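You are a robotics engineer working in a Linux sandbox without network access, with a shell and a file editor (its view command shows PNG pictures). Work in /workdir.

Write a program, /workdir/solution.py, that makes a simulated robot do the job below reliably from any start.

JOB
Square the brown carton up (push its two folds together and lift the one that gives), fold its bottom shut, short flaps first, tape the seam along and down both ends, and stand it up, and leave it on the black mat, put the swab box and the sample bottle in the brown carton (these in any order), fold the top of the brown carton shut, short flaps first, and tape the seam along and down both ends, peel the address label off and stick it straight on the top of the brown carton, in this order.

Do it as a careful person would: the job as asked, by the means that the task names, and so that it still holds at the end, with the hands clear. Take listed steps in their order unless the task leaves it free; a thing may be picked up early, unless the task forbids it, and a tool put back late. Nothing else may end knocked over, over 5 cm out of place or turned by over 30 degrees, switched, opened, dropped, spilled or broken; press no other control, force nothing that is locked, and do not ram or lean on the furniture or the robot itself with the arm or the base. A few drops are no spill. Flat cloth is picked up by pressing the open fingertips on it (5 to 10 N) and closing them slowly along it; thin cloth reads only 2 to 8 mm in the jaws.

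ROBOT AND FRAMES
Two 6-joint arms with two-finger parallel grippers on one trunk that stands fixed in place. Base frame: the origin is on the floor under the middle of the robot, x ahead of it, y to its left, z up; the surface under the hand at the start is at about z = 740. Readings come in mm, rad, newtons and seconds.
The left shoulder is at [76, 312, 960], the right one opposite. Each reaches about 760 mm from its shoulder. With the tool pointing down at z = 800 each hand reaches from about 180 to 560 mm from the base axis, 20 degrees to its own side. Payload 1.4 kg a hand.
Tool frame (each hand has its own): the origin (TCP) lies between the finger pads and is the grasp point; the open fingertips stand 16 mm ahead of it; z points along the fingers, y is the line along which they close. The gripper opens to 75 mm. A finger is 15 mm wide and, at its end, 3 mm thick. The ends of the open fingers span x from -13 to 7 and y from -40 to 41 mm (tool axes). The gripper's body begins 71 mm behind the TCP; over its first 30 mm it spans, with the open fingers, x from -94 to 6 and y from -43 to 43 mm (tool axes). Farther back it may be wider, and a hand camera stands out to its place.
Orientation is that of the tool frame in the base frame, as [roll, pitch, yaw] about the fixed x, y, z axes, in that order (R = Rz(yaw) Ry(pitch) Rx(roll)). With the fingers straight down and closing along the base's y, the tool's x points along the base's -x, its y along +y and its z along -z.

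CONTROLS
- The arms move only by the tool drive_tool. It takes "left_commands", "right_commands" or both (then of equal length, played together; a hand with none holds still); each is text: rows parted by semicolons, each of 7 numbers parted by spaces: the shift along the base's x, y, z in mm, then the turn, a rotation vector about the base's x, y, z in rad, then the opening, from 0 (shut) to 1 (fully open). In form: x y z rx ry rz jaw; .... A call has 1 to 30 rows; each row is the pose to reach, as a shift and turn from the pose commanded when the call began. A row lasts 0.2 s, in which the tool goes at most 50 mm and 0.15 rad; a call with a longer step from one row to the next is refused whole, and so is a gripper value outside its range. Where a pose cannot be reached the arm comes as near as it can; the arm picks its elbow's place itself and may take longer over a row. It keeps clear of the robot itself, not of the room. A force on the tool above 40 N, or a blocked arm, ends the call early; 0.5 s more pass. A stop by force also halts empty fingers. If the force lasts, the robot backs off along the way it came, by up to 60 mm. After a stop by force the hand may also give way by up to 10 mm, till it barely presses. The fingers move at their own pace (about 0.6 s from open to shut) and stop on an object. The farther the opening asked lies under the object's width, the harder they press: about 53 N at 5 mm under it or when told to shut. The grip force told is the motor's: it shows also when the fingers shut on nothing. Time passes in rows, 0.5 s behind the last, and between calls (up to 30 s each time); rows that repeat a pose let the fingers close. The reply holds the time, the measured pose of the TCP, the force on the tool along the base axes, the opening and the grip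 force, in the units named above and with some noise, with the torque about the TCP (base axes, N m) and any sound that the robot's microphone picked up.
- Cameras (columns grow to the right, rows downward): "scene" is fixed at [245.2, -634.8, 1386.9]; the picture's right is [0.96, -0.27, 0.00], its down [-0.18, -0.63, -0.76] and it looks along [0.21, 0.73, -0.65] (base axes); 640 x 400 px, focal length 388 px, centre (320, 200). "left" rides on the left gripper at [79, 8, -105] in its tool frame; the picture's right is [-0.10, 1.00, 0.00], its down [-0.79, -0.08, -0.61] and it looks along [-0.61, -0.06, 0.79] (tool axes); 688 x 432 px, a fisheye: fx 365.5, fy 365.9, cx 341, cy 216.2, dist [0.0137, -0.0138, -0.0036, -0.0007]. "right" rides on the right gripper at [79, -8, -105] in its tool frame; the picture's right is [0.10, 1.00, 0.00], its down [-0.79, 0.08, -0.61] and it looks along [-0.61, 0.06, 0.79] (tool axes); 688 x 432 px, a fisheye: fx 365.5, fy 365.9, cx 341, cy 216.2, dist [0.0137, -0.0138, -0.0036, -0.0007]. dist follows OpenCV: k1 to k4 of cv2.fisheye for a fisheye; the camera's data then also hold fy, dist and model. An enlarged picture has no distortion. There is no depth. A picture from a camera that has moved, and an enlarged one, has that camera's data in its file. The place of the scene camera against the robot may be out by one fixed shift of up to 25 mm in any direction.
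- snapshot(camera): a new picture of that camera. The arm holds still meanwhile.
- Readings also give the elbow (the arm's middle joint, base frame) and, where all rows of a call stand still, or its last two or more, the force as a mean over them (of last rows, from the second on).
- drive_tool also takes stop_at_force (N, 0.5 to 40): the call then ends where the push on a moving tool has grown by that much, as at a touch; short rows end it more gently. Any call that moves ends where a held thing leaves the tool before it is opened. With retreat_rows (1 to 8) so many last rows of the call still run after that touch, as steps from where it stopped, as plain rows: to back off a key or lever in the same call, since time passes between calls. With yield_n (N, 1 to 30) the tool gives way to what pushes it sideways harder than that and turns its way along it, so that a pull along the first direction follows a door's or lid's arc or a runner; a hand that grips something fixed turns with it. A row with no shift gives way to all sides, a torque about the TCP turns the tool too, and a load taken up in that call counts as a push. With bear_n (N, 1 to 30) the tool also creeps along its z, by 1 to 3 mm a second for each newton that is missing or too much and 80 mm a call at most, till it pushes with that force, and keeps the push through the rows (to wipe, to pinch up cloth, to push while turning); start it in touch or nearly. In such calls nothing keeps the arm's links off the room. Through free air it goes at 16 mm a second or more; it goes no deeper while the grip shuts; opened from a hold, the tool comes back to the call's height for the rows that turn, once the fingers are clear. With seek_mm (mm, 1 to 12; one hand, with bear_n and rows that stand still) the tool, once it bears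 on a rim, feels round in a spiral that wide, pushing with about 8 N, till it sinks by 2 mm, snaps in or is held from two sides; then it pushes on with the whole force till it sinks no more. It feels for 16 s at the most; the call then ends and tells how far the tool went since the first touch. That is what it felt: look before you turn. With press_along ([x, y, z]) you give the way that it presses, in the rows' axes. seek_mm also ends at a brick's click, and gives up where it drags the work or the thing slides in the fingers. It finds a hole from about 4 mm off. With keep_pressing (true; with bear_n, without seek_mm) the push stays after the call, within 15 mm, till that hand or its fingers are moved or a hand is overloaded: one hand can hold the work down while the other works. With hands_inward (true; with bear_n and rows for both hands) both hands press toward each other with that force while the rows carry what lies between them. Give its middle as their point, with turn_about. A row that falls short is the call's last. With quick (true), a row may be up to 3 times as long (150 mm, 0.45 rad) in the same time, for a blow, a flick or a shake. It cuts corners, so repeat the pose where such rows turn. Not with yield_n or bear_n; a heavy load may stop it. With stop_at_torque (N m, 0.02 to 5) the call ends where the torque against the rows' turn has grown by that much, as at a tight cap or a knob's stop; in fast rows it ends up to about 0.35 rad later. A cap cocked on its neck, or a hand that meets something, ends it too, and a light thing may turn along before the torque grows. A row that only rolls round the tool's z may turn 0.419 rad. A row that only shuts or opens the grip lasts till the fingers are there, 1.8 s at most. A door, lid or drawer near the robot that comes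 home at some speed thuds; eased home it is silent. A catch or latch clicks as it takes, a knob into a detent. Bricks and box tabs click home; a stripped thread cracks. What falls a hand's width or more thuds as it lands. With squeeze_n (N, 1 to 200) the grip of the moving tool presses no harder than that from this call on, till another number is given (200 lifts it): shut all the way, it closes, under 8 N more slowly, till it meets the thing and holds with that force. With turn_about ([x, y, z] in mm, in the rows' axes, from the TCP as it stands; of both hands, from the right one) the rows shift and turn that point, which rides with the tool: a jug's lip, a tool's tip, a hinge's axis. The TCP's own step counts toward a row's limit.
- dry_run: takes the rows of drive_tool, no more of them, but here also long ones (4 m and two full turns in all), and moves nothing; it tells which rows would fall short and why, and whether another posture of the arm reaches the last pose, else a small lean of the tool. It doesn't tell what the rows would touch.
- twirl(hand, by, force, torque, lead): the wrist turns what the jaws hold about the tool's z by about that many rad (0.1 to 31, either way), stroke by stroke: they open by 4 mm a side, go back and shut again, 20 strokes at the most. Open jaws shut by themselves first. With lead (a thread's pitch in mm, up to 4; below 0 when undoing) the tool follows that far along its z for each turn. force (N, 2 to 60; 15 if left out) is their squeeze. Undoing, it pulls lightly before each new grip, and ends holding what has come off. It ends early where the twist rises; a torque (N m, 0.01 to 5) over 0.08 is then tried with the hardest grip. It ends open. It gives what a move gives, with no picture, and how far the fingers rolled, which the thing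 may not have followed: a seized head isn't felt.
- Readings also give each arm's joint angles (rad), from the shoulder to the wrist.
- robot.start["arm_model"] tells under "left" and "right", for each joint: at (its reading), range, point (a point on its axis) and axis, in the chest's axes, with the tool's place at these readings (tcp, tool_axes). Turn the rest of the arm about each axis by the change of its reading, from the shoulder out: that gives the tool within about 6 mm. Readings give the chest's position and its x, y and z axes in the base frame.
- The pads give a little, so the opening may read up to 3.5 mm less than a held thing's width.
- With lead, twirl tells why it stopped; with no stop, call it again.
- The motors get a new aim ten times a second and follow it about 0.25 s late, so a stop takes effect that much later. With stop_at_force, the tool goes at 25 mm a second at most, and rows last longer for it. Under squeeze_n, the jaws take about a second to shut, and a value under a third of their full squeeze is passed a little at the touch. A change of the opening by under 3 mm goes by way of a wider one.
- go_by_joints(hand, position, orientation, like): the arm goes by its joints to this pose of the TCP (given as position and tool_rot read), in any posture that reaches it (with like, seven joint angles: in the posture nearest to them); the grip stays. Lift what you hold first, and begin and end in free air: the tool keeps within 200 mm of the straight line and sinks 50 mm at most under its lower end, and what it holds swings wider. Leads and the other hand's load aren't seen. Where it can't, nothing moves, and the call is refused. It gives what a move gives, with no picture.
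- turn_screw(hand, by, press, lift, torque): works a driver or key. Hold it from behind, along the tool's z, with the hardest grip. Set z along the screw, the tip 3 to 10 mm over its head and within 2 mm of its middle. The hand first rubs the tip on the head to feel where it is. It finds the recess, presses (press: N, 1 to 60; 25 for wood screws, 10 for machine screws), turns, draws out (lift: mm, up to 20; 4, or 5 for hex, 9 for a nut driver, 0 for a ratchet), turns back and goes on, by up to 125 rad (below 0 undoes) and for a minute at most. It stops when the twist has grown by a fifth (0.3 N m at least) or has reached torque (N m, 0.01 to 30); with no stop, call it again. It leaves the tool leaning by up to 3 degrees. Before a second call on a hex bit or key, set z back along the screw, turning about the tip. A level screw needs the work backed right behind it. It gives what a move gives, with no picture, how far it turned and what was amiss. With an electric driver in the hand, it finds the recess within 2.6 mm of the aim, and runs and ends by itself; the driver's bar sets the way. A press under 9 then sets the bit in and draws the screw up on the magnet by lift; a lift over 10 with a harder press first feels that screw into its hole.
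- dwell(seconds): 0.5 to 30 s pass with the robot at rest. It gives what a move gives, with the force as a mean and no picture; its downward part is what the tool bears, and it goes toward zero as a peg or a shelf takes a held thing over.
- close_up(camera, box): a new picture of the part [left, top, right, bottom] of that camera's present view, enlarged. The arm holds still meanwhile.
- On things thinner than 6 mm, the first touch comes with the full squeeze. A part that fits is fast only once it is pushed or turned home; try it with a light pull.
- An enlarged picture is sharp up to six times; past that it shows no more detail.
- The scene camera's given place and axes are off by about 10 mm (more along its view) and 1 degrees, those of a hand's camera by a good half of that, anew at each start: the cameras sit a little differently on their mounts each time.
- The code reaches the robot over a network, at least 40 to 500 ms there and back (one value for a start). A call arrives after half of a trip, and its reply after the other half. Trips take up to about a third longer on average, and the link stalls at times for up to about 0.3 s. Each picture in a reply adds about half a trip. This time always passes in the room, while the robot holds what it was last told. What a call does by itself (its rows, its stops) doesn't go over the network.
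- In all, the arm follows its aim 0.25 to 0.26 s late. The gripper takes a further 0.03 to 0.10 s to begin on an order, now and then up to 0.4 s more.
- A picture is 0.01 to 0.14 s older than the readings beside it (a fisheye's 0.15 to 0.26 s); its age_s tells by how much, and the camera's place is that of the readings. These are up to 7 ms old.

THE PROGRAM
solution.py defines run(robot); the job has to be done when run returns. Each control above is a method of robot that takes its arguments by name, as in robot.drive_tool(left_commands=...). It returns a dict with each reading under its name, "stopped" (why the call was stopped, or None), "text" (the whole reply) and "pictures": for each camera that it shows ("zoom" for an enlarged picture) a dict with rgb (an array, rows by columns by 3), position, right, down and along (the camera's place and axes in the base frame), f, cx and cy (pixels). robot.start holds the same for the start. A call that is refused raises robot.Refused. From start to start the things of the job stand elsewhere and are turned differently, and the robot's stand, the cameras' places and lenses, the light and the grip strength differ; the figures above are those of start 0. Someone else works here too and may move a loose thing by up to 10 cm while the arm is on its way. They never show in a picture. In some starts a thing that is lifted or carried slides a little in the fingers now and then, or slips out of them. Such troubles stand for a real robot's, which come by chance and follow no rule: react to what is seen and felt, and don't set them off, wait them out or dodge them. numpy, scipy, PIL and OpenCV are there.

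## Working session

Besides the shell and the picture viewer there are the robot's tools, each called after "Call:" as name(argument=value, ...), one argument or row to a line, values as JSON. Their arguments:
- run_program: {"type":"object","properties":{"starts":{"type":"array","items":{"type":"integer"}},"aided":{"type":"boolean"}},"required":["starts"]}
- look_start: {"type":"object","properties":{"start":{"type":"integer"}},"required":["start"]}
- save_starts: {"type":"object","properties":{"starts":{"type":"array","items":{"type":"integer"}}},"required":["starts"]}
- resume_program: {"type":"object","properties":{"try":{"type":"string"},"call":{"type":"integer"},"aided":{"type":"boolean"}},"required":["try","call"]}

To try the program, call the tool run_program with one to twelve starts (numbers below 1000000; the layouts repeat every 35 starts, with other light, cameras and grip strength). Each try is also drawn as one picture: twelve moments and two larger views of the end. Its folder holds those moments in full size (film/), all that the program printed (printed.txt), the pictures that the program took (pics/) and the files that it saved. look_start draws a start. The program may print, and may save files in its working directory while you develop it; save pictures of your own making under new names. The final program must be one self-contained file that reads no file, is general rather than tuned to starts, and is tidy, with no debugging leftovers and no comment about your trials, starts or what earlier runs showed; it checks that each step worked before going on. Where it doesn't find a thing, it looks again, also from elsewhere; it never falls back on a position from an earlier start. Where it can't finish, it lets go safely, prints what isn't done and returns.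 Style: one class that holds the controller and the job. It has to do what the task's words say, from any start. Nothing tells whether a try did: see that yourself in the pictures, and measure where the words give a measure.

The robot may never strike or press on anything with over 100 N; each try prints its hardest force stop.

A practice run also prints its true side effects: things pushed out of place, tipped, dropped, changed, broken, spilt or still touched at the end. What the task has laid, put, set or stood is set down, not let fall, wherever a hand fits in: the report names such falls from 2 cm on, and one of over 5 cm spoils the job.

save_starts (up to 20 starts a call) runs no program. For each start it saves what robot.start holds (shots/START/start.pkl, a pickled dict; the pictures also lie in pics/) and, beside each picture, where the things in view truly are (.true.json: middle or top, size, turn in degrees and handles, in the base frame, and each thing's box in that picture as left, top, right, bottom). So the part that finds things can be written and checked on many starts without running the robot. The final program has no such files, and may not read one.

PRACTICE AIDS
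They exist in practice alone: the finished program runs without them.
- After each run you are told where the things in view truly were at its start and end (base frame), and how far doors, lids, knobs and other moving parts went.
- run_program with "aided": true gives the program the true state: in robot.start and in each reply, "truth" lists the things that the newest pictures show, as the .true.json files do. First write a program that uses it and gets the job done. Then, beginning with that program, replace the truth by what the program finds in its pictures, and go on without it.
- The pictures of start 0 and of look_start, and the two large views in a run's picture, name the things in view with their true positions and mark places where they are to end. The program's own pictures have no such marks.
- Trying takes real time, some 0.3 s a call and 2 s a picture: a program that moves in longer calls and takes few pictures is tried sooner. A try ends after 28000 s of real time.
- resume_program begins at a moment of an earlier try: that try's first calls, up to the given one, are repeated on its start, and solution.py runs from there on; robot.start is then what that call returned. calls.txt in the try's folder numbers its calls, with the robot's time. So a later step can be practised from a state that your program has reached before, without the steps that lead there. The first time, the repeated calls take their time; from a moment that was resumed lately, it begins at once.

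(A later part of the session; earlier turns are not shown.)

```bash
cd /workdir; cat runs/047_start3/log.txt | cut -c1-200 | head -14; for r in 032 036 037 041 042; do echo == $r;  cat runs/${r}_start3/log.txt | sed -E 's/ (BW|LW|RW|BTF|FTF|LTF|RTF)[=~]-?[0-9]+//g' | cut -c1-165 | head -22; done
```

```text
[194 t519.8] l p[307.2 262.  777.7] lag[-1.6  2.4 -0.9] dR[0.1 0.3 0.7] F[ 0.1  0.2 -0.2] M[0.0, 0.0, 0.02] w44.2 g25 q[0.02, 0.35, 2.31, 0.48, 1.57, 0.88]
swab box {'centre': [306.0, 261.0, 760.0], 'size': [105.0, 45.0, 40.0], 'yaw': 50.0, 'tilt': 0, 'foot_top_z': [740.0, 780.0]} 
   [195] left hand out of reach, approached as far as the arm can: row 20 (row 20: joint 4 at its end (1 is at the shoulder); short by 11.0 mm and 0.122 rad)
[195 t524.5] l p[370.8  74.5 982.3] lag[0. 0. 0.] dR[0. 0. 0.] F[ 2.9 -2.2  0.7] M[0.03, 0.04, 0.06] w44.2 g25 q[0.62, 0.65, 0.96, 1.53, 1.57, 0.04]
swab box {'centre': [369.0, 71.0, 963.0], 'size': [105.0, 45.0, 40.0], 'yaw': -34.0, 'tilt': 2, 'foot_top_z': [942.0, 984.0]} 
[200 t532.0] l p[408.9  -3.7 829.2] lag[-1.5  0.3 -0.8] dR[-0.1 -0.2 -0.1] F[ 1.1 -0.3 -0.5] M[0.01, 0.02, 0.01] w44.2 g25 q[0.78, 1.0, 0.94, 1.2, 1.57, -0.77]
[1.0, 0.2, 4.9, 0.3]
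[201 t534.2] l p[408.   -3.4 791.9] lag[-1.   0.1  1.9] dR[-0.1 -0.1 -0.1] F[ 1.6 -2.3  3.2] M[-0.16, 0.04, -0.02] w44.2 g25 q[0.78, 1.04, 1.02, 1.08, 1.57, -0.77]
[1.0, 0.2, 4.9, 0.3]
swab box {'centre': [407.0, -5.0, 774.0], 'size': [105.0, 45.0, 40.0], 'yaw': -89.0, 'tilt': 4, 'foot_top_z': [750.0, 797.0]} 
   [204] left hand out of reach, approached as far as the arm can: row 7 (row 7: joint 4 at its end (1 is at the shoulder); short by 10.0 mm and 0.0 rad)
swab box {'centre': [409.0, -4.0, 772.0], 'size': [105.0, 45.0, 40.0], 'yaw': -89.0, 'tilt': 1, 'foot_top_z': [751.0, 794.0]} 
[1.0, 0.2, 4.2, 0.3]
 carton ([464.0, -1.0, 794.0], -89.0, 90, '') BBF=89 BTF=0 BW=91 FBF~90 FTF=4 LBF=92 LTF=1 LW=88 RBF=91 RTF=0 RW=88
== 032
 [76] l[342.8 -16.9 969.7] F[-0.8  0.   0. ] r[510.9 -20.1 968.3] F[8.4 3.1 2.2]  carton ([348.0, -17.0, 863.0], -89.0, 90, '') BBF=0 FBF=0 LBF=97 RBF=98
a 12 [np.int64(9), np.int64(10)] [2. 2.] [array([-3.6,  1.6, -0.8]), array([ 2. ,  0.2, -0.6])]
 [77] l[355.2 -17.5 969.3] F[-3.9  1.8 -1.1] r[496.7 -20.7 968.5] F[ 2.4 -0.1 -0.7]  carton ([346.0, -18.0, 863.0], -90.0, 90, '') BBF=7 FBF=7 LBF=97 RBF=98
a 21 [np.int64(16), np.int64(15)] [2.4 2.3] [array([-6.2,  2.7,  0.4]), array([6.8, 1.4, 0.6])]
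 [78] l[362.  -17.5 967.8] F[-6.6  2.9  0.2] r[491.2 -21.2 967.3] F[7.8 0.9 0.5]  carton ([347.0, -18.0, 863.0], -90.0, 90, '') BBF=12 FBF=12 LBF=97 RBF=98
a 27 [np.int64(23), np.int64(20)] [3.2 3.2] [array([-5.1,  2.3,  2.5]), array([ 2.4, -0.8, -0.4])]
 [79] l[367.7 -17.5 966.3] F[-5.6  2.3  2.3] r[486.1 -22.4 965.3] F[ 2.8 -1.3 -0.7]  carton ([346.0, -18.0, 863.0], -90.0, 90, '') BBF=16 FBF=18 LBF=97 RBF=98
a 32 [np.int64(30), np.int64(24)] [3.8 4.2] [array([-5.3,  1.8,  0.6]), array([ 7.2, -1.2,  2.4])]
 [80] l[374.2 -17.5 963.9] F[-6.   1.8  0.4] r[481.9 -22.1 963.9] F[ 7.8 -1.4  2.4]  carton ([346.0, -18.0, 863.0], -90.0, 90, '') BBF=19 FBF=24 LBF=97 RBF=98
a 36 [np.int64(34), np.int64(27)] [4.1 5.4] [array([-4.9,  0.1,  4.6]), array([ 8.2, -1.2,  3.8])]
 [81] l[377.8 -17.5 961.6] F[-5.1 -0.2  4.6] r[479.7 -22.2 962.8] F[ 8.4 -1.   4. ]  carton ([346.0, -18.0, 863.0], -90.0, 90, '') BBF=20 FBF=28 LBF=97 RBF=98
a 39 [np.int64(38), np.int64(34)] [4.4 6.8] [array([-5.3,  1.2,  2.8]), array([ 7.2, -0.6,  5.3])]
 [82] l[380.9 -17.5 959.3] F[-5.7  1.2  2.6] r[474.1 -22.4 960.4] F[ 7.  -0.4  5.4]  carton ([345.0, -18.0, 863.0], -90.0, 90, '') BBF=26 FBF=32 LBF=97 RBF=98
a 46 [np.int64(45), np.int64(43)] [4.6 7.6] [array([-5. ,  0.2,  2.7]), array([9.5, 0.3, 4. ])]
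 [83] l[385.9 -17.6 955.1] F[-5.6  0.5  2.4] r[467.8 -21.4 954.9] F[9.7 0.4 4.1]  carton ([344.0, -18.0, 863.0], -90.0, 90, '') BBF=36 FBF=39 LBF=97 RBF=98
a 55 [np.int64(54), np.int64(54)] [4.7 8. ] [array([-5.6,  1.5,  4.1]), array([7.8, 0.6, 4.1])]
 [84] l[391.1 -17.8 949.4] F[-5.8  1.9  4. ] r[461.3 -21.8 948. ] F[7.7 0.7 4.2]  carton ([344.0, -18.0, 863.0], -90.0, 90, '') BBF=47 FBF=47 LBF=97 RBF=98
a 66 [np.int64(66), np.int64(71)] [4.9 8.2] [array([-3.7,  0.9,  5.2]), array([3.9, 0.4, 4.3])]
 [85] l[396.5 -17.8 942.2] F[-3.6  0.8  5.3] r[448.1 -22.1 937.1] F[3.7 0.4 4.3]  carton ([344.0, -18.0, 863.0], -90.0, 90, '') BBF=68 FBF=58 LBF=97 RBF=98
a 78 [np.int64(76), np.int64(84)] [4.9 7.4] [array([-1.3,  0.4,  5.9]), array([2.6, 0.5, 4.6])]
 [86] l[402.  -17.8 934.7] F[-1.2  0.3  6. ] r[442.8 -22.9 925.3] F[2.6 0.5 4.6]  carton ([346.0, -18.0, 863.0], -90.0, 90, '') BBF=82 FBF=67 LBF=97 RBF=98
a 88 [np.int64(87), np.int64(93)] [5.2 6.5] [array([-0.7, -0.3,  5.5]), array([-2.3, -1.8,  5.7])]
== 036
near [113] rol [ 413.6 -148.1  864.9] F [ 0.2 -0.4 -2.3] C [414.0, -21.0] -90.0 90 fl [90.7, 88.5] gun 87.0 91
press 1 [114] rol [ 415.5 -136.8  861.8] F [-0.6 -2.7 -2. ] C [414.0, -21.0] -90.0 90 fl [90.7, 88.6] gun 86.0 91
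up [115] rol [ 414.8 -136.7  878.3] F [ 0.  -1.9 -5.3] C [414.0, -21.0] -90.0 90 fl [90.7, 88.6] gun 86.0 91
press 2 [116] rol [ 414.3 -136.   864.4] F [-0.2 -1.7 -1.6] C [414.0, -21.0] -90.0 90 fl [90.7, 88.6] gun 86.0 91
up [117] rol [ 412.  -136.1  878.8] F [ 0.6 -1.8 -6.3] C [414.0, -21.0] -90.0 90 fl [90.7, 88.6] gun 87.0 91
press 3 [118] rol [ 414.  -135.1  865. ] F [-0.1 -3.8 -1.3] C [414.0, -21.0] -90.0 90 fl [90.7, 88.6] gun 86.0 91
up [119] rol [ 412.4 -135.6  878. ] F [ 0.2 -1.  -6.1] C [414.0, -21.0] -90.0 90 fl [90.7, 88.6] gun 87.0 91
   [120] heard: rip
press 4 [120] rol [ 416.1 -134.6  863.5] F [-0.9 -4.8 -2.5] C [414.0, -21.0] -90.0 90 fl [90.7, 88.6] gun 86.0 91
up [121] rol [ 413.2 -134.6  876.8] F [-1.1 -3.1 -8.4] C [414.0, -21.0] -90.0 90 fl [90.7, 88.6] gun 87.0 90
press 5 [122] rol [ 415.3 -134.   866.6] F [-0.6 -3.7 -0.8] C [414.0, -21.0] -90.0 90 fl [90.7, 88.6] gun 86.0 91
   [123] heard: rip
up [123] rol [ 411.2 -133.4  878.5] F [ 0.  -4.7 -5.8] C [414.0, -21.0] -90.0 90 fl [90.7, 88.6] gun 87.0 90
SAVED stuck call 123
   [124] heard: rip
up [124] rol [ 416.4 -133.   898.3] F [-2.1 -3.6 -5.7] C [414.0, -21.0] -90.0 90 fl [90.7, 88.6] gun 86.0 91
up [125] rol [ 415.5 -132.7  912.3] F [ 0.1 -7.1 -6.1] C [414.0, -21.0] -90.0 90 fl [90.7, 88.6] gun 86.0 91
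   [126] heard: rip
edge [126] rol [ 413.4 -127.   922.5] F [ 0.3 -3.9 -2.5] C [414.0, -21.0] -90.0 90 fl [90.7, 88.7] gun 86.0 92
edge [127] rol [ 414.1 -127.9  920.5] F [-1.8 -6.  -1.8] C [414.0, -21.0] -90.0 90 fl [90.7, 88.7] gun 85.0 92
top [128] rol [ 419.5 -127.9  920.4] F [-1.9 -5.  -0.2] C [414.0, -21.0] -90.0 90 fl [90.7, 88.7] gun 82.0 92
top [129] rol [ 424.  -127.   917.6] F [-2.5 -9.   5.3] C [415.0, -21.0] -90.0 90 fl [90.8, 88.7] gun 77.0 94
== 037
   [124] heard: rip
up [124] rol [ 416.7 -133.3  907.1] F [ 0.1 -6.5 -7.3] C [414.0, -21.0] -90.0 90 fl [90.7, 88.6] gun 86.0 91
up [125] rol [ 421.6 -130.5  926.2] F [-0.7 -0.3 -5.9] C [414.0, -21.0] -90.0 90 fl [90.7, 88.6] gun 83.0 94
up [126] rol [ 416.1 -127.5  938.4] F [ 0.3 -0.6 -4.3] C [414.0, -21.0] -90.0 90 fl [90.7, 88.7] gun 83.0 94
over [127] rol [403.7 -96.5 930.2] F [-1.  -0.1 -2. ] C [414.0, -21.0] -90.0 90 fl [90.7, 88.7] gun 88.0 92
   [128] heard: rip
top [128] rol [412.4 -99.5 923.8] F [0.7 0.4 2.7] C [413.0, -21.0] -90.0 90 fl [90.8, 90.0] gun 87.0 93
   [129] heard: rip
top [129] rol [415.9 -82.4 923.4] F [-0.7 -0.9  0. ] C [413.0, -21.0] -90.0 90 fl [90.8, 90.1] gun 86.0 93
SAVED ontop call 129
let go [130] rol [415.9 -82.2 923.6] F [1.5 0.  0.1] C [413.0, -21.0] -90.0 90 fl [90.8, 90.1] gun 86.0 93
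away [131] rol [415.9 -82.3 923.5] F [ 0.9 -2.   1.7] C [414.0, -21.0] -90.0 90 fl [90.8, 90.2] gun 86.0 93
   [132] heard: rip
top [132] rol [414.8 -46.2 924. ] F [-2.1 -2.5  1.8] C [415.0, -21.0] -90.0 90 fl [90.8, 90.2] gun 83.0 92
   [133] heard: rip
top [133] rol [419.8  -6.5 925.9] F [ 0.2 -2.1  3.2] C [416.0, -21.0] -90.0 90 fl [90.8, 90.1] gun 64.0 93
   [134] heard: rip, rip
top [134] rol [419.5  24.3 927.2] F [-1.  -3.2  6.1] C [416.0, -21.0] -90.0 90 fl [90.8, 90.1] gun -60.0 94
   [135] heard: rip
top [135] rol [419.2  39.  927.3] F [ 0.3  0.1 12.6] C [415.0, -21.0] -90.0 90 fl [90.8, 90.1] gun -79.0 94
top [136] rol [414.8  47.4 925.2] F [-0.1 -3.  11.5] C [411.0, -20.0] -90.0 90 fl [90.8, 90.1] gun -84.0 93
SAVED farend call 137
== 041
down [142] rol [408.9 100.2 897.9] F [-3.2 -9.6 -4.6] C [[344.0, -21.0, 863.0], ''] -90.0 90 fl [90.8, 90.0] gun -90.0 91
left [144] rol [409.  100.9 898.5] F [-0.7 -1.3 -4. ] C [[344.0, -21.0, 863.0], ''] -90.0 90 fl [90.8, 90.0] gun -90.0 91
[145 t415.9] l p[400.6  -8.3 921.7] lag[ 29.1 -23.9  27. ] dR[-7.1 -8.2  0.7] F[-1.7  1.8 20.4] M[-0.05, -0.14, -0.05] w0.1 g41 q[0.75, 0.34, 1.75, 0.41, 1.63, 0.08]
held [145] rol [409.  100.9 898.6] F [-0.7 -0.1 -4.8] C [[345.0, -21.0, 863.0], ''] -90.0 90 fl [90.8, 90.0] gun -90.0 91
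SAVED held call 146
   [147] right hand out of reach, approached as far as the arm can: row 4 (row 4: the arm would meet the other arm; short by 6.0 mm and 0.052 rad)
down [147] rol [410.2  94.4 900.2] F [ 2.1  7.7 -4.3] C [[345.0, -21.0, 863.0], ''] -90.0 90 fl [90.8, 90.0] gun -90.0 91
   [148] right hand out of reach, approached as far as the arm can: row 1 (row 1: the arm would meet the other arm; short by 4.0 mm and 0.035 rad)
down [148] rol [410.1  94.5 900.3] F [ 3.   7.3 -3.5] C [[345.0, -21.0, 863.0], ''] -90.0 90 fl [90.8, 90.0] gun -90.0 91
   [149] heard: rip
down [149] rol [414.   83.  883.7] F [ 0.3  9.  -3.4] C [[344.0, -27.0, 863.0], ''] -90.0 90 fl [90.8, 90.0] gun -90.0 92
   [150] heard: rip
down [150] rol [414.2  83.1 867.4] F [ 0.2  6.7 -2.1] C [[344.0, -27.0, 863.0], ''] -90.0 90 fl [90.8, 90.0] gun -89.0 92
off [151] rol [414.   86.4 876.6] F [-1.5 -3.3 -4.5] C [[344.0, -27.0, 863.0], ''] -90.0 90 fl [90.9, 90.0] gun -90.0 91
SAVED down call 152
cut 128 [153] rol [409.3  80.2 877.5] F [ 2.3  5.9 -4.5] C [[338.0, -39.0, 863.0], ''] -90.0 90 fl [90.8, 89.9] gun -92.0 90
cut 122 [154] rol [412.4  89.1 874.7] F [ 2.3  9.  -4. ] C [[338.0, -39.0, 863.0], ''] -90.0 90 fl [90.8, 89.9] gun -92.0 90
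cut 116 [155] rol [412.3  92.8 871.2] F [ 1.9  3.9 -3. ] C [[338.0, -39.0, 863.0], ''] -90.0 90 fl [90.8, 89.9] gun -92.0 90
cut 110 [156] rol [412.8  96.4 869.8] F [-1.5 -0.3 -5.5] C [[338.0, -39.0, 863.0], ''] -90.0 90 fl [90.8, 89.9] gun -92.0 90
   [157] right hand out of reach, approached as far as the arm can: row 5 (row 5: the arm would meet the other arm; short by 3.0 mm and 0.0 rad)
off [157] rol [414.9 136.9 879.4] F [-1.9 -6.3 -5.6] C [[338.0, -39.0, 863.0], ''] -90.0 90 fl [90.8, 89.9] gun -92.0 90
   [158] right hand out of reach, approached as far as the arm can: row 1 (row 1: the arm would meet the other arm; short by 9.0 mm and 0.017 rad)
== 042
now [152] rol [412.1  79.5 880.6] F [-1.2 -1.8 -4.3] C [[339.0, -35.0, 863.0], ''] -90.0 90 fl [90.8, 89.9] gun -91.0 91
off [154] rol [406.2  78.3 880.1] F [-1.  -0.6 -4.7] C [[339.0, -38.0, 863.0], ''] -90.0 90 fl [90.8, 89.9] gun -92.0 91
off [155] rol [409.1  89.7 871.9] F [ 0.7  3.3 -3. ] C [[339.0, -38.0, 863.0], ''] -90.0 90 fl [90.8, 89.9] gun -92.0 90
cut 28 [156] rol [410.3  92.2 875.1] F [-0.4 -2.5 -5.1] C [[339.0, -38.0, 863.0], ''] -90.0 90 fl [90.8, 89.9] gun -92.0 90
cut 24 [157] rol [410.   89.8 872.8] F [ 1.8  3.4 -4.2] C [[339.0, -38.0, 863.0], ''] -90.0 90 fl [90.8, 89.9] gun -92.0 90
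cut 20 [158] rol [410.   86.8 873.1] F [ 0.4  3.3 -4.4] C [[339.0, -38.0, 863.0], ''] -90.0 90 fl [90.8, 89.9] gun -93.0 90
cut 16 [159] rol [410.4  83.  873.1] F [ 0.8  3.1 -3.6] C [[339.0, -38.0, 863.0], ''] -90.0 90 fl [90.8, 89.9] gun -93.0 90
cut 12 [160] rol [410.7  80.6 874.2] F [ 1.6  3.4 -4.9] C [[339.0, -39.0, 863.0], ''] -90.0 90 fl [90.8, 89.9] gun -92.0 90
cut 8 [161] rol [411.1  77.1 873.5] F [ 0.9  4.  -3.7] C [[339.0, -42.0, 863.0], ''] -90.0 90 fl [90.8, 89.9] gun -92.0 90
off [162] rol [411.1 119.8 880. ] F [-0.6 -3.7 -5.1] C [[339.0, -42.0, 863.0], ''] -90.0 90 fl [90.8, 89.9] gun -93.0 90
   [163] heard: snap
off [163] rol [410.1 117.3 958.6] F [-0.8 -1.7 -5.7] C [[339.0, -42.0, 863.0], ''] -90.0 90 fl [90.8, 89.9] gun -93.0 90
off [164] rol [ 406.4 -225.5  992.2] F [ 2.1  0.3 -1.2] C [[339.0, -42.0, 863.0], ''] -90.0 90 fl [90.8, 89.9] gun 89.0 90
SAVED cut call 164
   T swab box {'centre': [307.0, 261.0, 760.0], 'yaw': 49.0, 'tilt': 0, 'foot_top_z': [740.0, 780.0]}
   T sample bottle {'centre': [425.0, 329.0, 777.0], 'yaw': 29.0, 'tilt': 0, 'foot_top_z': [740.0, 814.0]}
   T address label {'centre': [540.0, 275.0, 815.0], 'yaw': -90.0, 'tilt': 0, 'foot_top_z': [814.0, 816.0]}
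   T label feeder {'centre': [566.0, 275.0, 777.0], 'yaw': -90.0, 'tilt': 0, 'foot_top_z': [740.0, 815.0]}
```

```bash
cd /workdir && wc -l src/* && cat src/a_base.py src/b_things.py
```

```text
  335 src/a_base.py
   34 src/b_things.py
  431 src/c_core.py
   64 src/d_job.py
    3 src/e_run.py
   17 src/hook.py
   47 src/z_dev.py
  931 total
"""Squares, tapes, fills and labels a carton with two arms, guided by the hand cameras.

Lengths are in mm, angles in degrees and forces in N.  The arms' readings are off by some
degrees, so every picture also serves to calibrate them against the edges of the mat.  A place
is (x, y, yaw) on the table.  The carton is worked on with its seam along the base's y.
"""
from types import SimpleNamespace

import cv2
import numpy as np
from scipy.sparse.csgraph import dijkstra
from scipy.spatial.distance import cdist
from scipy.spatial.transform import Rotation

# ----------------------------------------------------------------------------- geometry

X, Y, Z = np.eye(3)
ZERO = np.zeros(3)
DOWN = np.diag([-1.0, 1.0, -1.0])


def vec(*parts):
    return np.stack(np.broadcast_arrays(*parts), -1).astype(float)


def norm(v):
    return np.linalg.norm(v, axis=-1)


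def unit(v):
    return v / (norm(v)[..., None] + 1e-12)


def sin(angle):
    return np.sin(np.radians(angle))


def cos(angle):
    return np.cos(np.radians(angle))


def atan(y, x):
    return np.degrees(np.arctan2(y, x))


def wrap(angle, period=360):
    return (angle + period / 2) % period - period / 2


def about(axis, angle):
    R = np.zeros(np.shape(angle) + (3, 3))
    i, j = (axis + 1) % 3, (axis + 2) % 3
    R[..., axis, axis] = 1
    R[..., i, i] = R[..., j, j] = cos(angle)
    R[..., j, i], R[..., i, j] = sin(angle), -sin(angle)
    return R


def rx(angle):
    return about(0, angle)


def ry(angle):
    return about(1, angle)


def rz(angle):
    return about(2, angle)


def spin(vector):
    return Rotation.from_rotvec(np.radians(vector)).as_matrix()


def spin_of(R):
    return np.degrees(Rotation.from_matrix(R).as_rotvec())


def back(R):
    return np.swapaxes(R, -1, -2)


def grid(*axes):
    return np.stack(np.meshgrid(*axes, indexing="ij"), -1).reshape(-1, len(axes)).astype(float)


def at(place, point):
    """Where a point of a thing lies when the thing is at that place."""
    place = np.asarray(place, float)
    return place * (1, 1, 0) + (rz(place[..., 2]) @ np.asarray(point, float)[..., None])[..., 0]


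def block(length, width, low, high, x=0.0, y=0.0):
    """Corners of a box: the lower ring, then the upper ring."""
    ring = [(x + a * length / 2, y + b * width / 2) for a, b in ((-1, -1), (1, -1), (1, 1), (-1, 1))]
    return np.array([(*corner, z) for z in (low, high) for corner in ring])


def drum(radius, low, high, x=0.0, y=0.0):
    ring = np.arange(0, 360, 30)
    return np.vstack([vec(x + 1.02 * radius * cos(ring), y + 1.02 * radius * sin(ring), z) for z in (low, high)])


def solid(place, corners):
    """The box round these corners, as an obstacle: centre, half sizes, axes."""
    low, high = corners.min(0), corners.max(0)
    return at(place, (low + high) / 2), (high - low) / 2, rz(place[2])


def box_gap(centres, radii, solids):
    """The least gap between a set of balls (last axis) and the solids."""
    gap = np.full(centres.shape[:-2], np.inf)
    for middle, half, axes in solids:
        out = np.abs((centres - middle) @ axes) - half
        distance = norm(np.maximum(out, 0)) + np.minimum(out.max(-1), 0)
        gap = np.minimum(gap, (distance - radii).min(-1))
    return gap


def climb(score, centre, spread, rng, first=1200, rounds=11):
    """Maximises a score of many guesses at once, by a narrowing random search."""
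    spread = np.asarray(spread, float)
    guesses = np.vstack([centre, centre + spread * rng.uniform(-1, 1, (first, len(spread)))])
    for step in 0.2 * 0.62 ** np.arange(rounds):
        best = guesses[np.argsort(-score(guesses))[:10]]
        moved = np.repeat(best, 10, axis=0) + step * spread * rng.normal(size=(100, len(spread)))
        guesses = np.vstack([best, moved])
    scores = score(guesses)
    return guesses[scores.argmax()], scores.max()


def slopes(function, x):
    value = function(x)
    return value, np.stack([(function(x + step) - value) / 0.01 for step in 0.01 * np.eye(len(x))], 1)


# ----------------------------------------------------------------------------- the arms

SIDES = {"left": 1, "right": -1}
LOWEST = np.array([-140.0, -88, 2, -88, -88, -118])
HIGHEST = np.array([140.0, 118, 175, 88, 88, 118])
STIFFNESS = np.array([300, 350, 350, 14, 13, 8]) * 1000 * np.pi / 180  # N mm a degree
SWEEP = np.array([7, 7, 6, 4, 3, 2])  # about how far a degree of each joint moves the hand
UPPER_ARM, FOREARM, FOREARM_BEND, WRIST = 264.0, 252.2, 13.76, 74.0
FLANGE = vec(44, 0, 166.5)  # from the wrist's centre to the TCP
TIP = vec(1.5, 0, 16)  # the middle of the shut fingertips
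APEXES = vec(8, (-39, 39), 16)  # the open fingertips' outermost corners, as the camera sees them
NO_FIX = np.zeros(18)  # a fix holds joint offsets, the foot's shift and turn, the camera's shift and turn
FIX_SPREAD = np.repeat([3.0, 6, 1.5, 4, 1], [6, 3, 3, 3, 3])
PLAY = np.repeat([1.0, 0.25], 3)  # what a fix cannot tell of a camera's pose


def forward(side, fix, q):
    """The tool's pose (p, R), the joints' origins and their axes."""
    a, b, c, d, e, f = np.moveaxis(q + fix[:6], -1, 0)
    swing = spin(fix[9:12]) @ rz(a)
    wrist = swing @ ry(b + c + d - 180)
    R = wrist @ rx(e) @ DOWN @ rz(f)
    foot = vec(60, 300 * side, 960) + fix[6:9] + 0 * swing[..., 0]
    shoulder = foot + 20 * swing[..., 0]
    elbow = shoulder + UPPER_ARM * (swing @ ry(b))[..., 2]
    knuckle = elbow + FOREARM * (swing @ ry(b + c - FOREARM_BEND))[..., 2]
    centre = knuckle - WRIST * wrist[..., 2]
    axes = [swing[..., 2]] + [swing[..., 1]] * 3 + [wrist[..., 0], R[..., 2]]
    origins = [foot, shoulder, elbow, knuckle, centre, centre]
    return SimpleNamespace(p=centre + R @ FLANGE, R=R, origins=np.stack(origins, -2), axes=np.stack(axes, -2))


def inverse(side, fix, p, R):
    """The joint readings for a tool pose, and how many degrees they keep from their limits."""
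    foot = spin(fix[9:12])
    centre = (p - R @ FLANGE - vec(60, 300 * side, 960) - fix[6:9]) @ foot
    a = atan(centre[..., 1], centre[..., 0])
    local = back(foot @ rz(a)) @ R
    e = np.degrees(np.arcsin(np.clip(local[..., 1, 2], -1, 1)))
    pitch = wrap(atan(-local[..., 0, 2], -local[..., 2, 2]) + 60) - 60
    roll = back(ry(pitch) @ rx(e) @ DOWN) @ local
    out = np.hypot(centre[..., 0], centre[..., 1]) - 20 + WRIST * sin(pitch)
    up = centre[..., 2] + WRIST * cos(pitch)
    fold = (out ** 2 + up ** 2 - UPPER_ARM ** 2 - FOREARM ** 2) / (2 * UPPER_ARM * FOREARM)
    bend = np.degrees(np.arccos(np.clip(fold, -1, 1)))
    b = atan(out, up) - atan(FOREARM * sin(bend), UPPER_ARM + FOREARM * cos(bend))
    c = bend + FOREARM_BEND
    q = vec(a, b, c, pitch + 180 - b - c, e, atan(roll[..., 1, 0], roll[..., 0, 0])) - fix[:6]
    slack = np.minimum(q - LOWEST, HIGHEST - q).min(-1)
    return q, np.minimum(slack, 150 * (0.985 - fold))


def hand_balls(jaw):
    """Balls (x, y, z, radius) that fill the gripper and its camera, in the tool's frame."""
    fingers = ((13, -2, 5, 2.5), (0, -13, 4, 4), (-18, -27, 3, 5.5), (-36, -40, 0, 8), (-52, -70, -2, 11))
    balls = [(x, side * (37.5 * jaw + radius), z, radius)
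             for side in (1, -1) for z, low, high, radius in fingers
             for x in np.linspace(low, high, 2 + (high - low > 25))]
    balls += [(x, y, -76, 17) for x in (-79, -54, -29, -4) for y in (-27, 0, 27)]
    balls += [(-40, 0, z, 30) for z in (-110, -145)] + [(-78, 0, -100, 16)]
    balls += [(x, 0, -125, 9) for x in (10, 35, 60)] + [(93, 0, -122, 18)]
    return np.array(balls, float)


def arm_balls(pose, held):
    """Centres and radii of balls that fill an arm in these poses, from the hand to the foot."""
    foot, shoulder, elbow, knuckle, centre = np.moveaxis(pose.origins[..., :5, :], -2, 0)
    links = ((centre, centre - 20 * pose.axes[..., 5, :], 34, 2), (knuckle, centre + 50 * pose.axes[..., 4, :], 34, 2),
             (elbow, knuckle, 40, 6), (shoulder, elbow, 42, 5), (foot - 50 * Z, shoulder, 50, 2))
    centres = [pose.p[..., None, :] + held[:, :3] @ back(pose.R)]
    centres += [np.linspace(start, end, count, axis=-2) for start, end, _, count in links]
    radii = [held[:, 3]] + [np.full(count, radius) for _, _, radius, count in links]
    return np.concatenate(centres, -2), np.concatenate(radii)


def aim(p, R, jaw=None, force=ZERO, point=TIP):
    """A pose to go to: a point of the tool at p, where it presses with that force."""
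    return SimpleNamespace(p=np.asarray(p, float), R=R, jaw=jaw, force=np.asarray(force, float), point=point)


# ----------------------------------------------------------------------------- pictures

FOCAL, WIDTH, HEIGHT = 340.0, 1000, 620  # the pinhole camera that the fisheyes are redrawn as
MIDDLE = vec(WIDTH / 2, HEIGHT / 2)


def project(eye, points):
    local = (points - eye[0]) @ eye[1]
    return MIDDLE + FOCAL * local[..., :2] / np.maximum(local[..., 2:], 10)


def rays(pixels):
    return unit(np.concatenate([(pixels - MIDDLE) / FOCAL, np.ones_like(pixels[..., :1])], -1))


def nudged(eye, change):
    return eye[0] + change[:3], spin(change[3:]) @ eye[1]


def sample(image, pixels):
    pixels = pixels.astype(np.float32)
    return cv2.remap(image, pixels[..., 0], pixels[..., 1], cv2.INTER_LINEAR, borderMode=cv2.BORDER_REPLICATE)


def ramp(value, middle, width):
    return np.clip((value - middle) / width, -1, 1)


def evidence(view, kind):
    """For each pixel, from -1 to 1, whether it shows that colour; 0 where it cannot tell."""
    if kind not in view.maps:
        red, yellow, light = view.red, view.yellow, view.light
        brown = np.minimum(ramp(red + yellow, 0.24, 0.1), ramp(red, 0.05, 0.06))
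        gaudy = ramp(red + yellow, 0.8, 0.15)
        found = {
            "brown": lambda: np.minimum(brown, (1 - gaudy) / 2),
            "gaudy": lambda: np.minimum(gaudy, ramp(red, 0.2, 0.1)),
            "green": lambda: np.minimum(ramp(-red, 0.3, 0.12), ramp(yellow, -0.12, 0.1)),
            "blue": lambda: np.minimum(ramp(-yellow, 0.42, 0.12), ramp(light, -1.5, 0.2)),
            "dark": lambda: ramp(-light, 0.62, 0.25) * (1 - brown) / 2,
            "white": lambda: np.minimum(ramp(light, -0.55, 0.25), ramp(-yellow, 0.035, 0.03)),
        }[kind]()
        view.maps[kind] = np.where(view.hidden, 0, found).astype(np.float32)
    return view.maps[kind]


def cover(view, kind, outlines):
    """The evidence for a colour summed over the silhouettes of prisms, given their corners' pixels."""
    if kind not in view.sums:
        view.sums[kind] = cv2.integral(evidence(view, kind), sdepth=cv2.CV_32F)
    outlines = outlines.astype(np.float32) + 0.5
    count = outlines.shape[1] // 2
    ring, following = np.arange(count), (np.arange(count) + 1) % count
    starts = outlines[:, None, np.r_[ring, ring + count, ring]]
    spans = outlines[:, None, np.r_[following, following + count, ring + count]] - starts
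    cuts = np.linspace(outlines[..., 1].min(1), outlines[..., 1].max(1), 29, axis=1, dtype=np.float32)
    upper, lower = cuts[:, :-1], cuts[:, 1:]
    along = ((upper + lower)[..., None] / 2 - starts[..., 1]) / (spans[..., 1] + 1e-4)
    columns, crossed = starts[..., 0] + along * spans[..., 0], np.abs(along - 0.5) <= 0.5
    left, right = np.where(crossed, columns, 1e4).min(2), np.where(crossed, columns, -1e4).max(2)
    corners = ((right, lower, 1), (left, lower, -1), (right, upper, -1), (left, upper, 1))
    return sum(sign * sample(view.sums[kind], np.stack([np.clip(x, -1, WIDTH), np.clip(y, -1, HEIGHT)], -1))
               for x, y, sign in corners).sum(1)


def match(views, shape, places):
    """How well a shape, a list of (colour, corners, weight), fits the pictures at each place."""
    return sum(weight * cover(view, kind, project(view.eye, at(places[:, None], corners)))
               for view in views for kind, corners, weight in shape)


def fill(views, shape, place):
    """The share of a shape's silhouettes that shows its colours, and the share that is in sight."""
    right = seen = whole = 0
    for view in views:
        for kind, corners, _ in shape:
            hull = cv2.convexHull(project(view.eye, at(place, corners)).clip(-3000, 3000).astype(np.int32))
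            values = evidence(view, kind)[cv2.fillConvexPoly(np.zeros((HEIGHT, WIDTH), np.uint8), hull, 1) > 0]
            right, seen, whole = right + (values > 0).sum(), seen + (values != 0).sum(), whole + cv2.contourArea(hull)
    return right / (seen + 1), seen / (whole + 1)


def rim(length, width, z):
    """Points along the edges of a rectangle, and the edges' outward normals."""
    corners = block(length, width, z, z)[:4]
    spans = np.roll(corners, -1, 0) - corners
    steps = np.linspace(0.03, 0.97, 36)[:, None, None]
    return (corners + steps * spans).reshape(-1, 3), np.tile(unit(np.cross(spans, Z)), (36, 1))


def find_edges(view, eye, points, normals, kind, reach):
    """Seeks a colour's edge near these points; gives which were found, and their planes through the camera."""
    pixels = project(eye, points)
    along = unit(project(eye, points + np.cross(Z, normals)) - pixels)
    across = along[:, ::-1] * (1, -1)
    across *= np.sign(((project(eye, points + normals) - pixels) * across).sum(1))[:, None]
    offsets = np.arange(-reach - 5, reach + 6)
    line = (pixels[:, None] + offsets[:, None] * across[:, None]).clip(-1, WIDTH)
    colour = sample(evidence(view, kind), line)
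    windows = np.lib.stride_tricks.sliding_window_view(colour, 11, axis=1)
    step = np.minimum(windows[..., :3].mean(2), -windows[..., -3:].mean(2))
    sharp = windows[..., :5].mean(2) - windows[..., 6:].mean(2)
    best = np.argmax((step + sharp) * (1 - 0.3 * np.abs(offsets[5:-5]) / reach), 1)
    found = step[np.arange(len(best)), best] > 0.45
    pixels = pixels + across * (best - reach)[:, None]
    profile = sample(view.rgb, (pixels[:, None] + np.arange(-4, 4.1, 0.5)[:, None] * across[:, None]).clip(-1, WIDTH))
    outside = profile[:, -3:].mean(1, keepdims=True)
    contrast = profile[:, :3].mean(1, keepdims=True) - outside
    inside = ((profile - outside) * contrast).sum(2) / ((contrast ** 2).sum(2) + 1e-6)
    pixels = pixels + across * (inside.clip(0, 1).sum(1) / 2 - 4.25)[:, None]
    return found, unit(np.cross(rays(pixels), rays(pixels + along)))


def misfit(eye, points, planes):
    """By about how many pixels the points miss their planes."""
    local = ((points - eye[0])[..., None, :] @ eye[1])[..., 0, :]
    return FOCAL * (unit(local) * planes).sum(-1)


# ----------------------------------------------------------------------------- the things

TABLE, MAT_TOP = 740.0, 742.0
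MAT_SIZE, FLAT_SIZE = (290, 390), (241, 342)
RIMS = {"mat": (*rim(*MAT_SIZE, MAT_TOP), "dark", 1.2), "flat": (*rim(*FLAT_SIZE, 751), "brown", 3.5)}
PLATFORM = solid(ZERO, block(336, 880, 800, 868))
FURNITURE = {  # round the mat
    "rack": block(600, 600, 0, 2000, 355, 680),
    "leaflet": block(300, 500, TABLE, 1010, 370, 0),
    "wall": block(300, 3000, 0, 2000, 520, 0),
    "towel": block(190, 400, TABLE, 798, -25, -615),
    "clutter": block(300, 300, TABLE, 800, 220, -650),
}
END, SIDE, BOARD, FLAP = 103.5, 73.5, 3.5, 70.0  # the carton's half length, half width, board and flaps
SHAPES = {
    "mat": [("dark", block(MAT_SIZE[0] + more, MAT_SIZE[1] + more, MAT_TOP, MAT_TOP), weight)
            for more, weight in ((0, 2.1), (20, -1), (-20, -1))],
    "flat": [("brown", block(*FLAT_SIZE, 745, 751), 1)],
    "tube": [("brown", block(241, 2 * END, MAT_TOP, 889), 1)],
    "standing tube": [("brown", block(2 * SIDE, 2 * END, MAT_TOP, 983), 1)],
    "tall": [("brown", block(2 * SIDE, 2 * END, MAT_TOP, 916), 1)],
    "lying": [("brown", block(174, 2 * END, MAT_TOP, 889), 1)],
    "shut": [("brown", block(2 * SIDE, 2 * END, MAT_TOP, 849), 1)],
    "box": [("green", block(105, 45, TABLE, 780), 1)],
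    "bottle": [("blue", drum(19, 798, 814), 1)],
    "gun": [("gaudy", block(120, 22, 755, 783, -93, -17), 1), ("gaudy", drum(55, 745, 795, 37, 7.5), 1)],
}
BULK = {
    "bottle": [drum(23, TABLE, 814)],
    "gun": [block(130, 24, TABLE, 785, -88, -17), block(112, 112, TABLE, 798, 37, 7.5),
            block(65, 48, TABLE, 798, 122, -40)],
}
```

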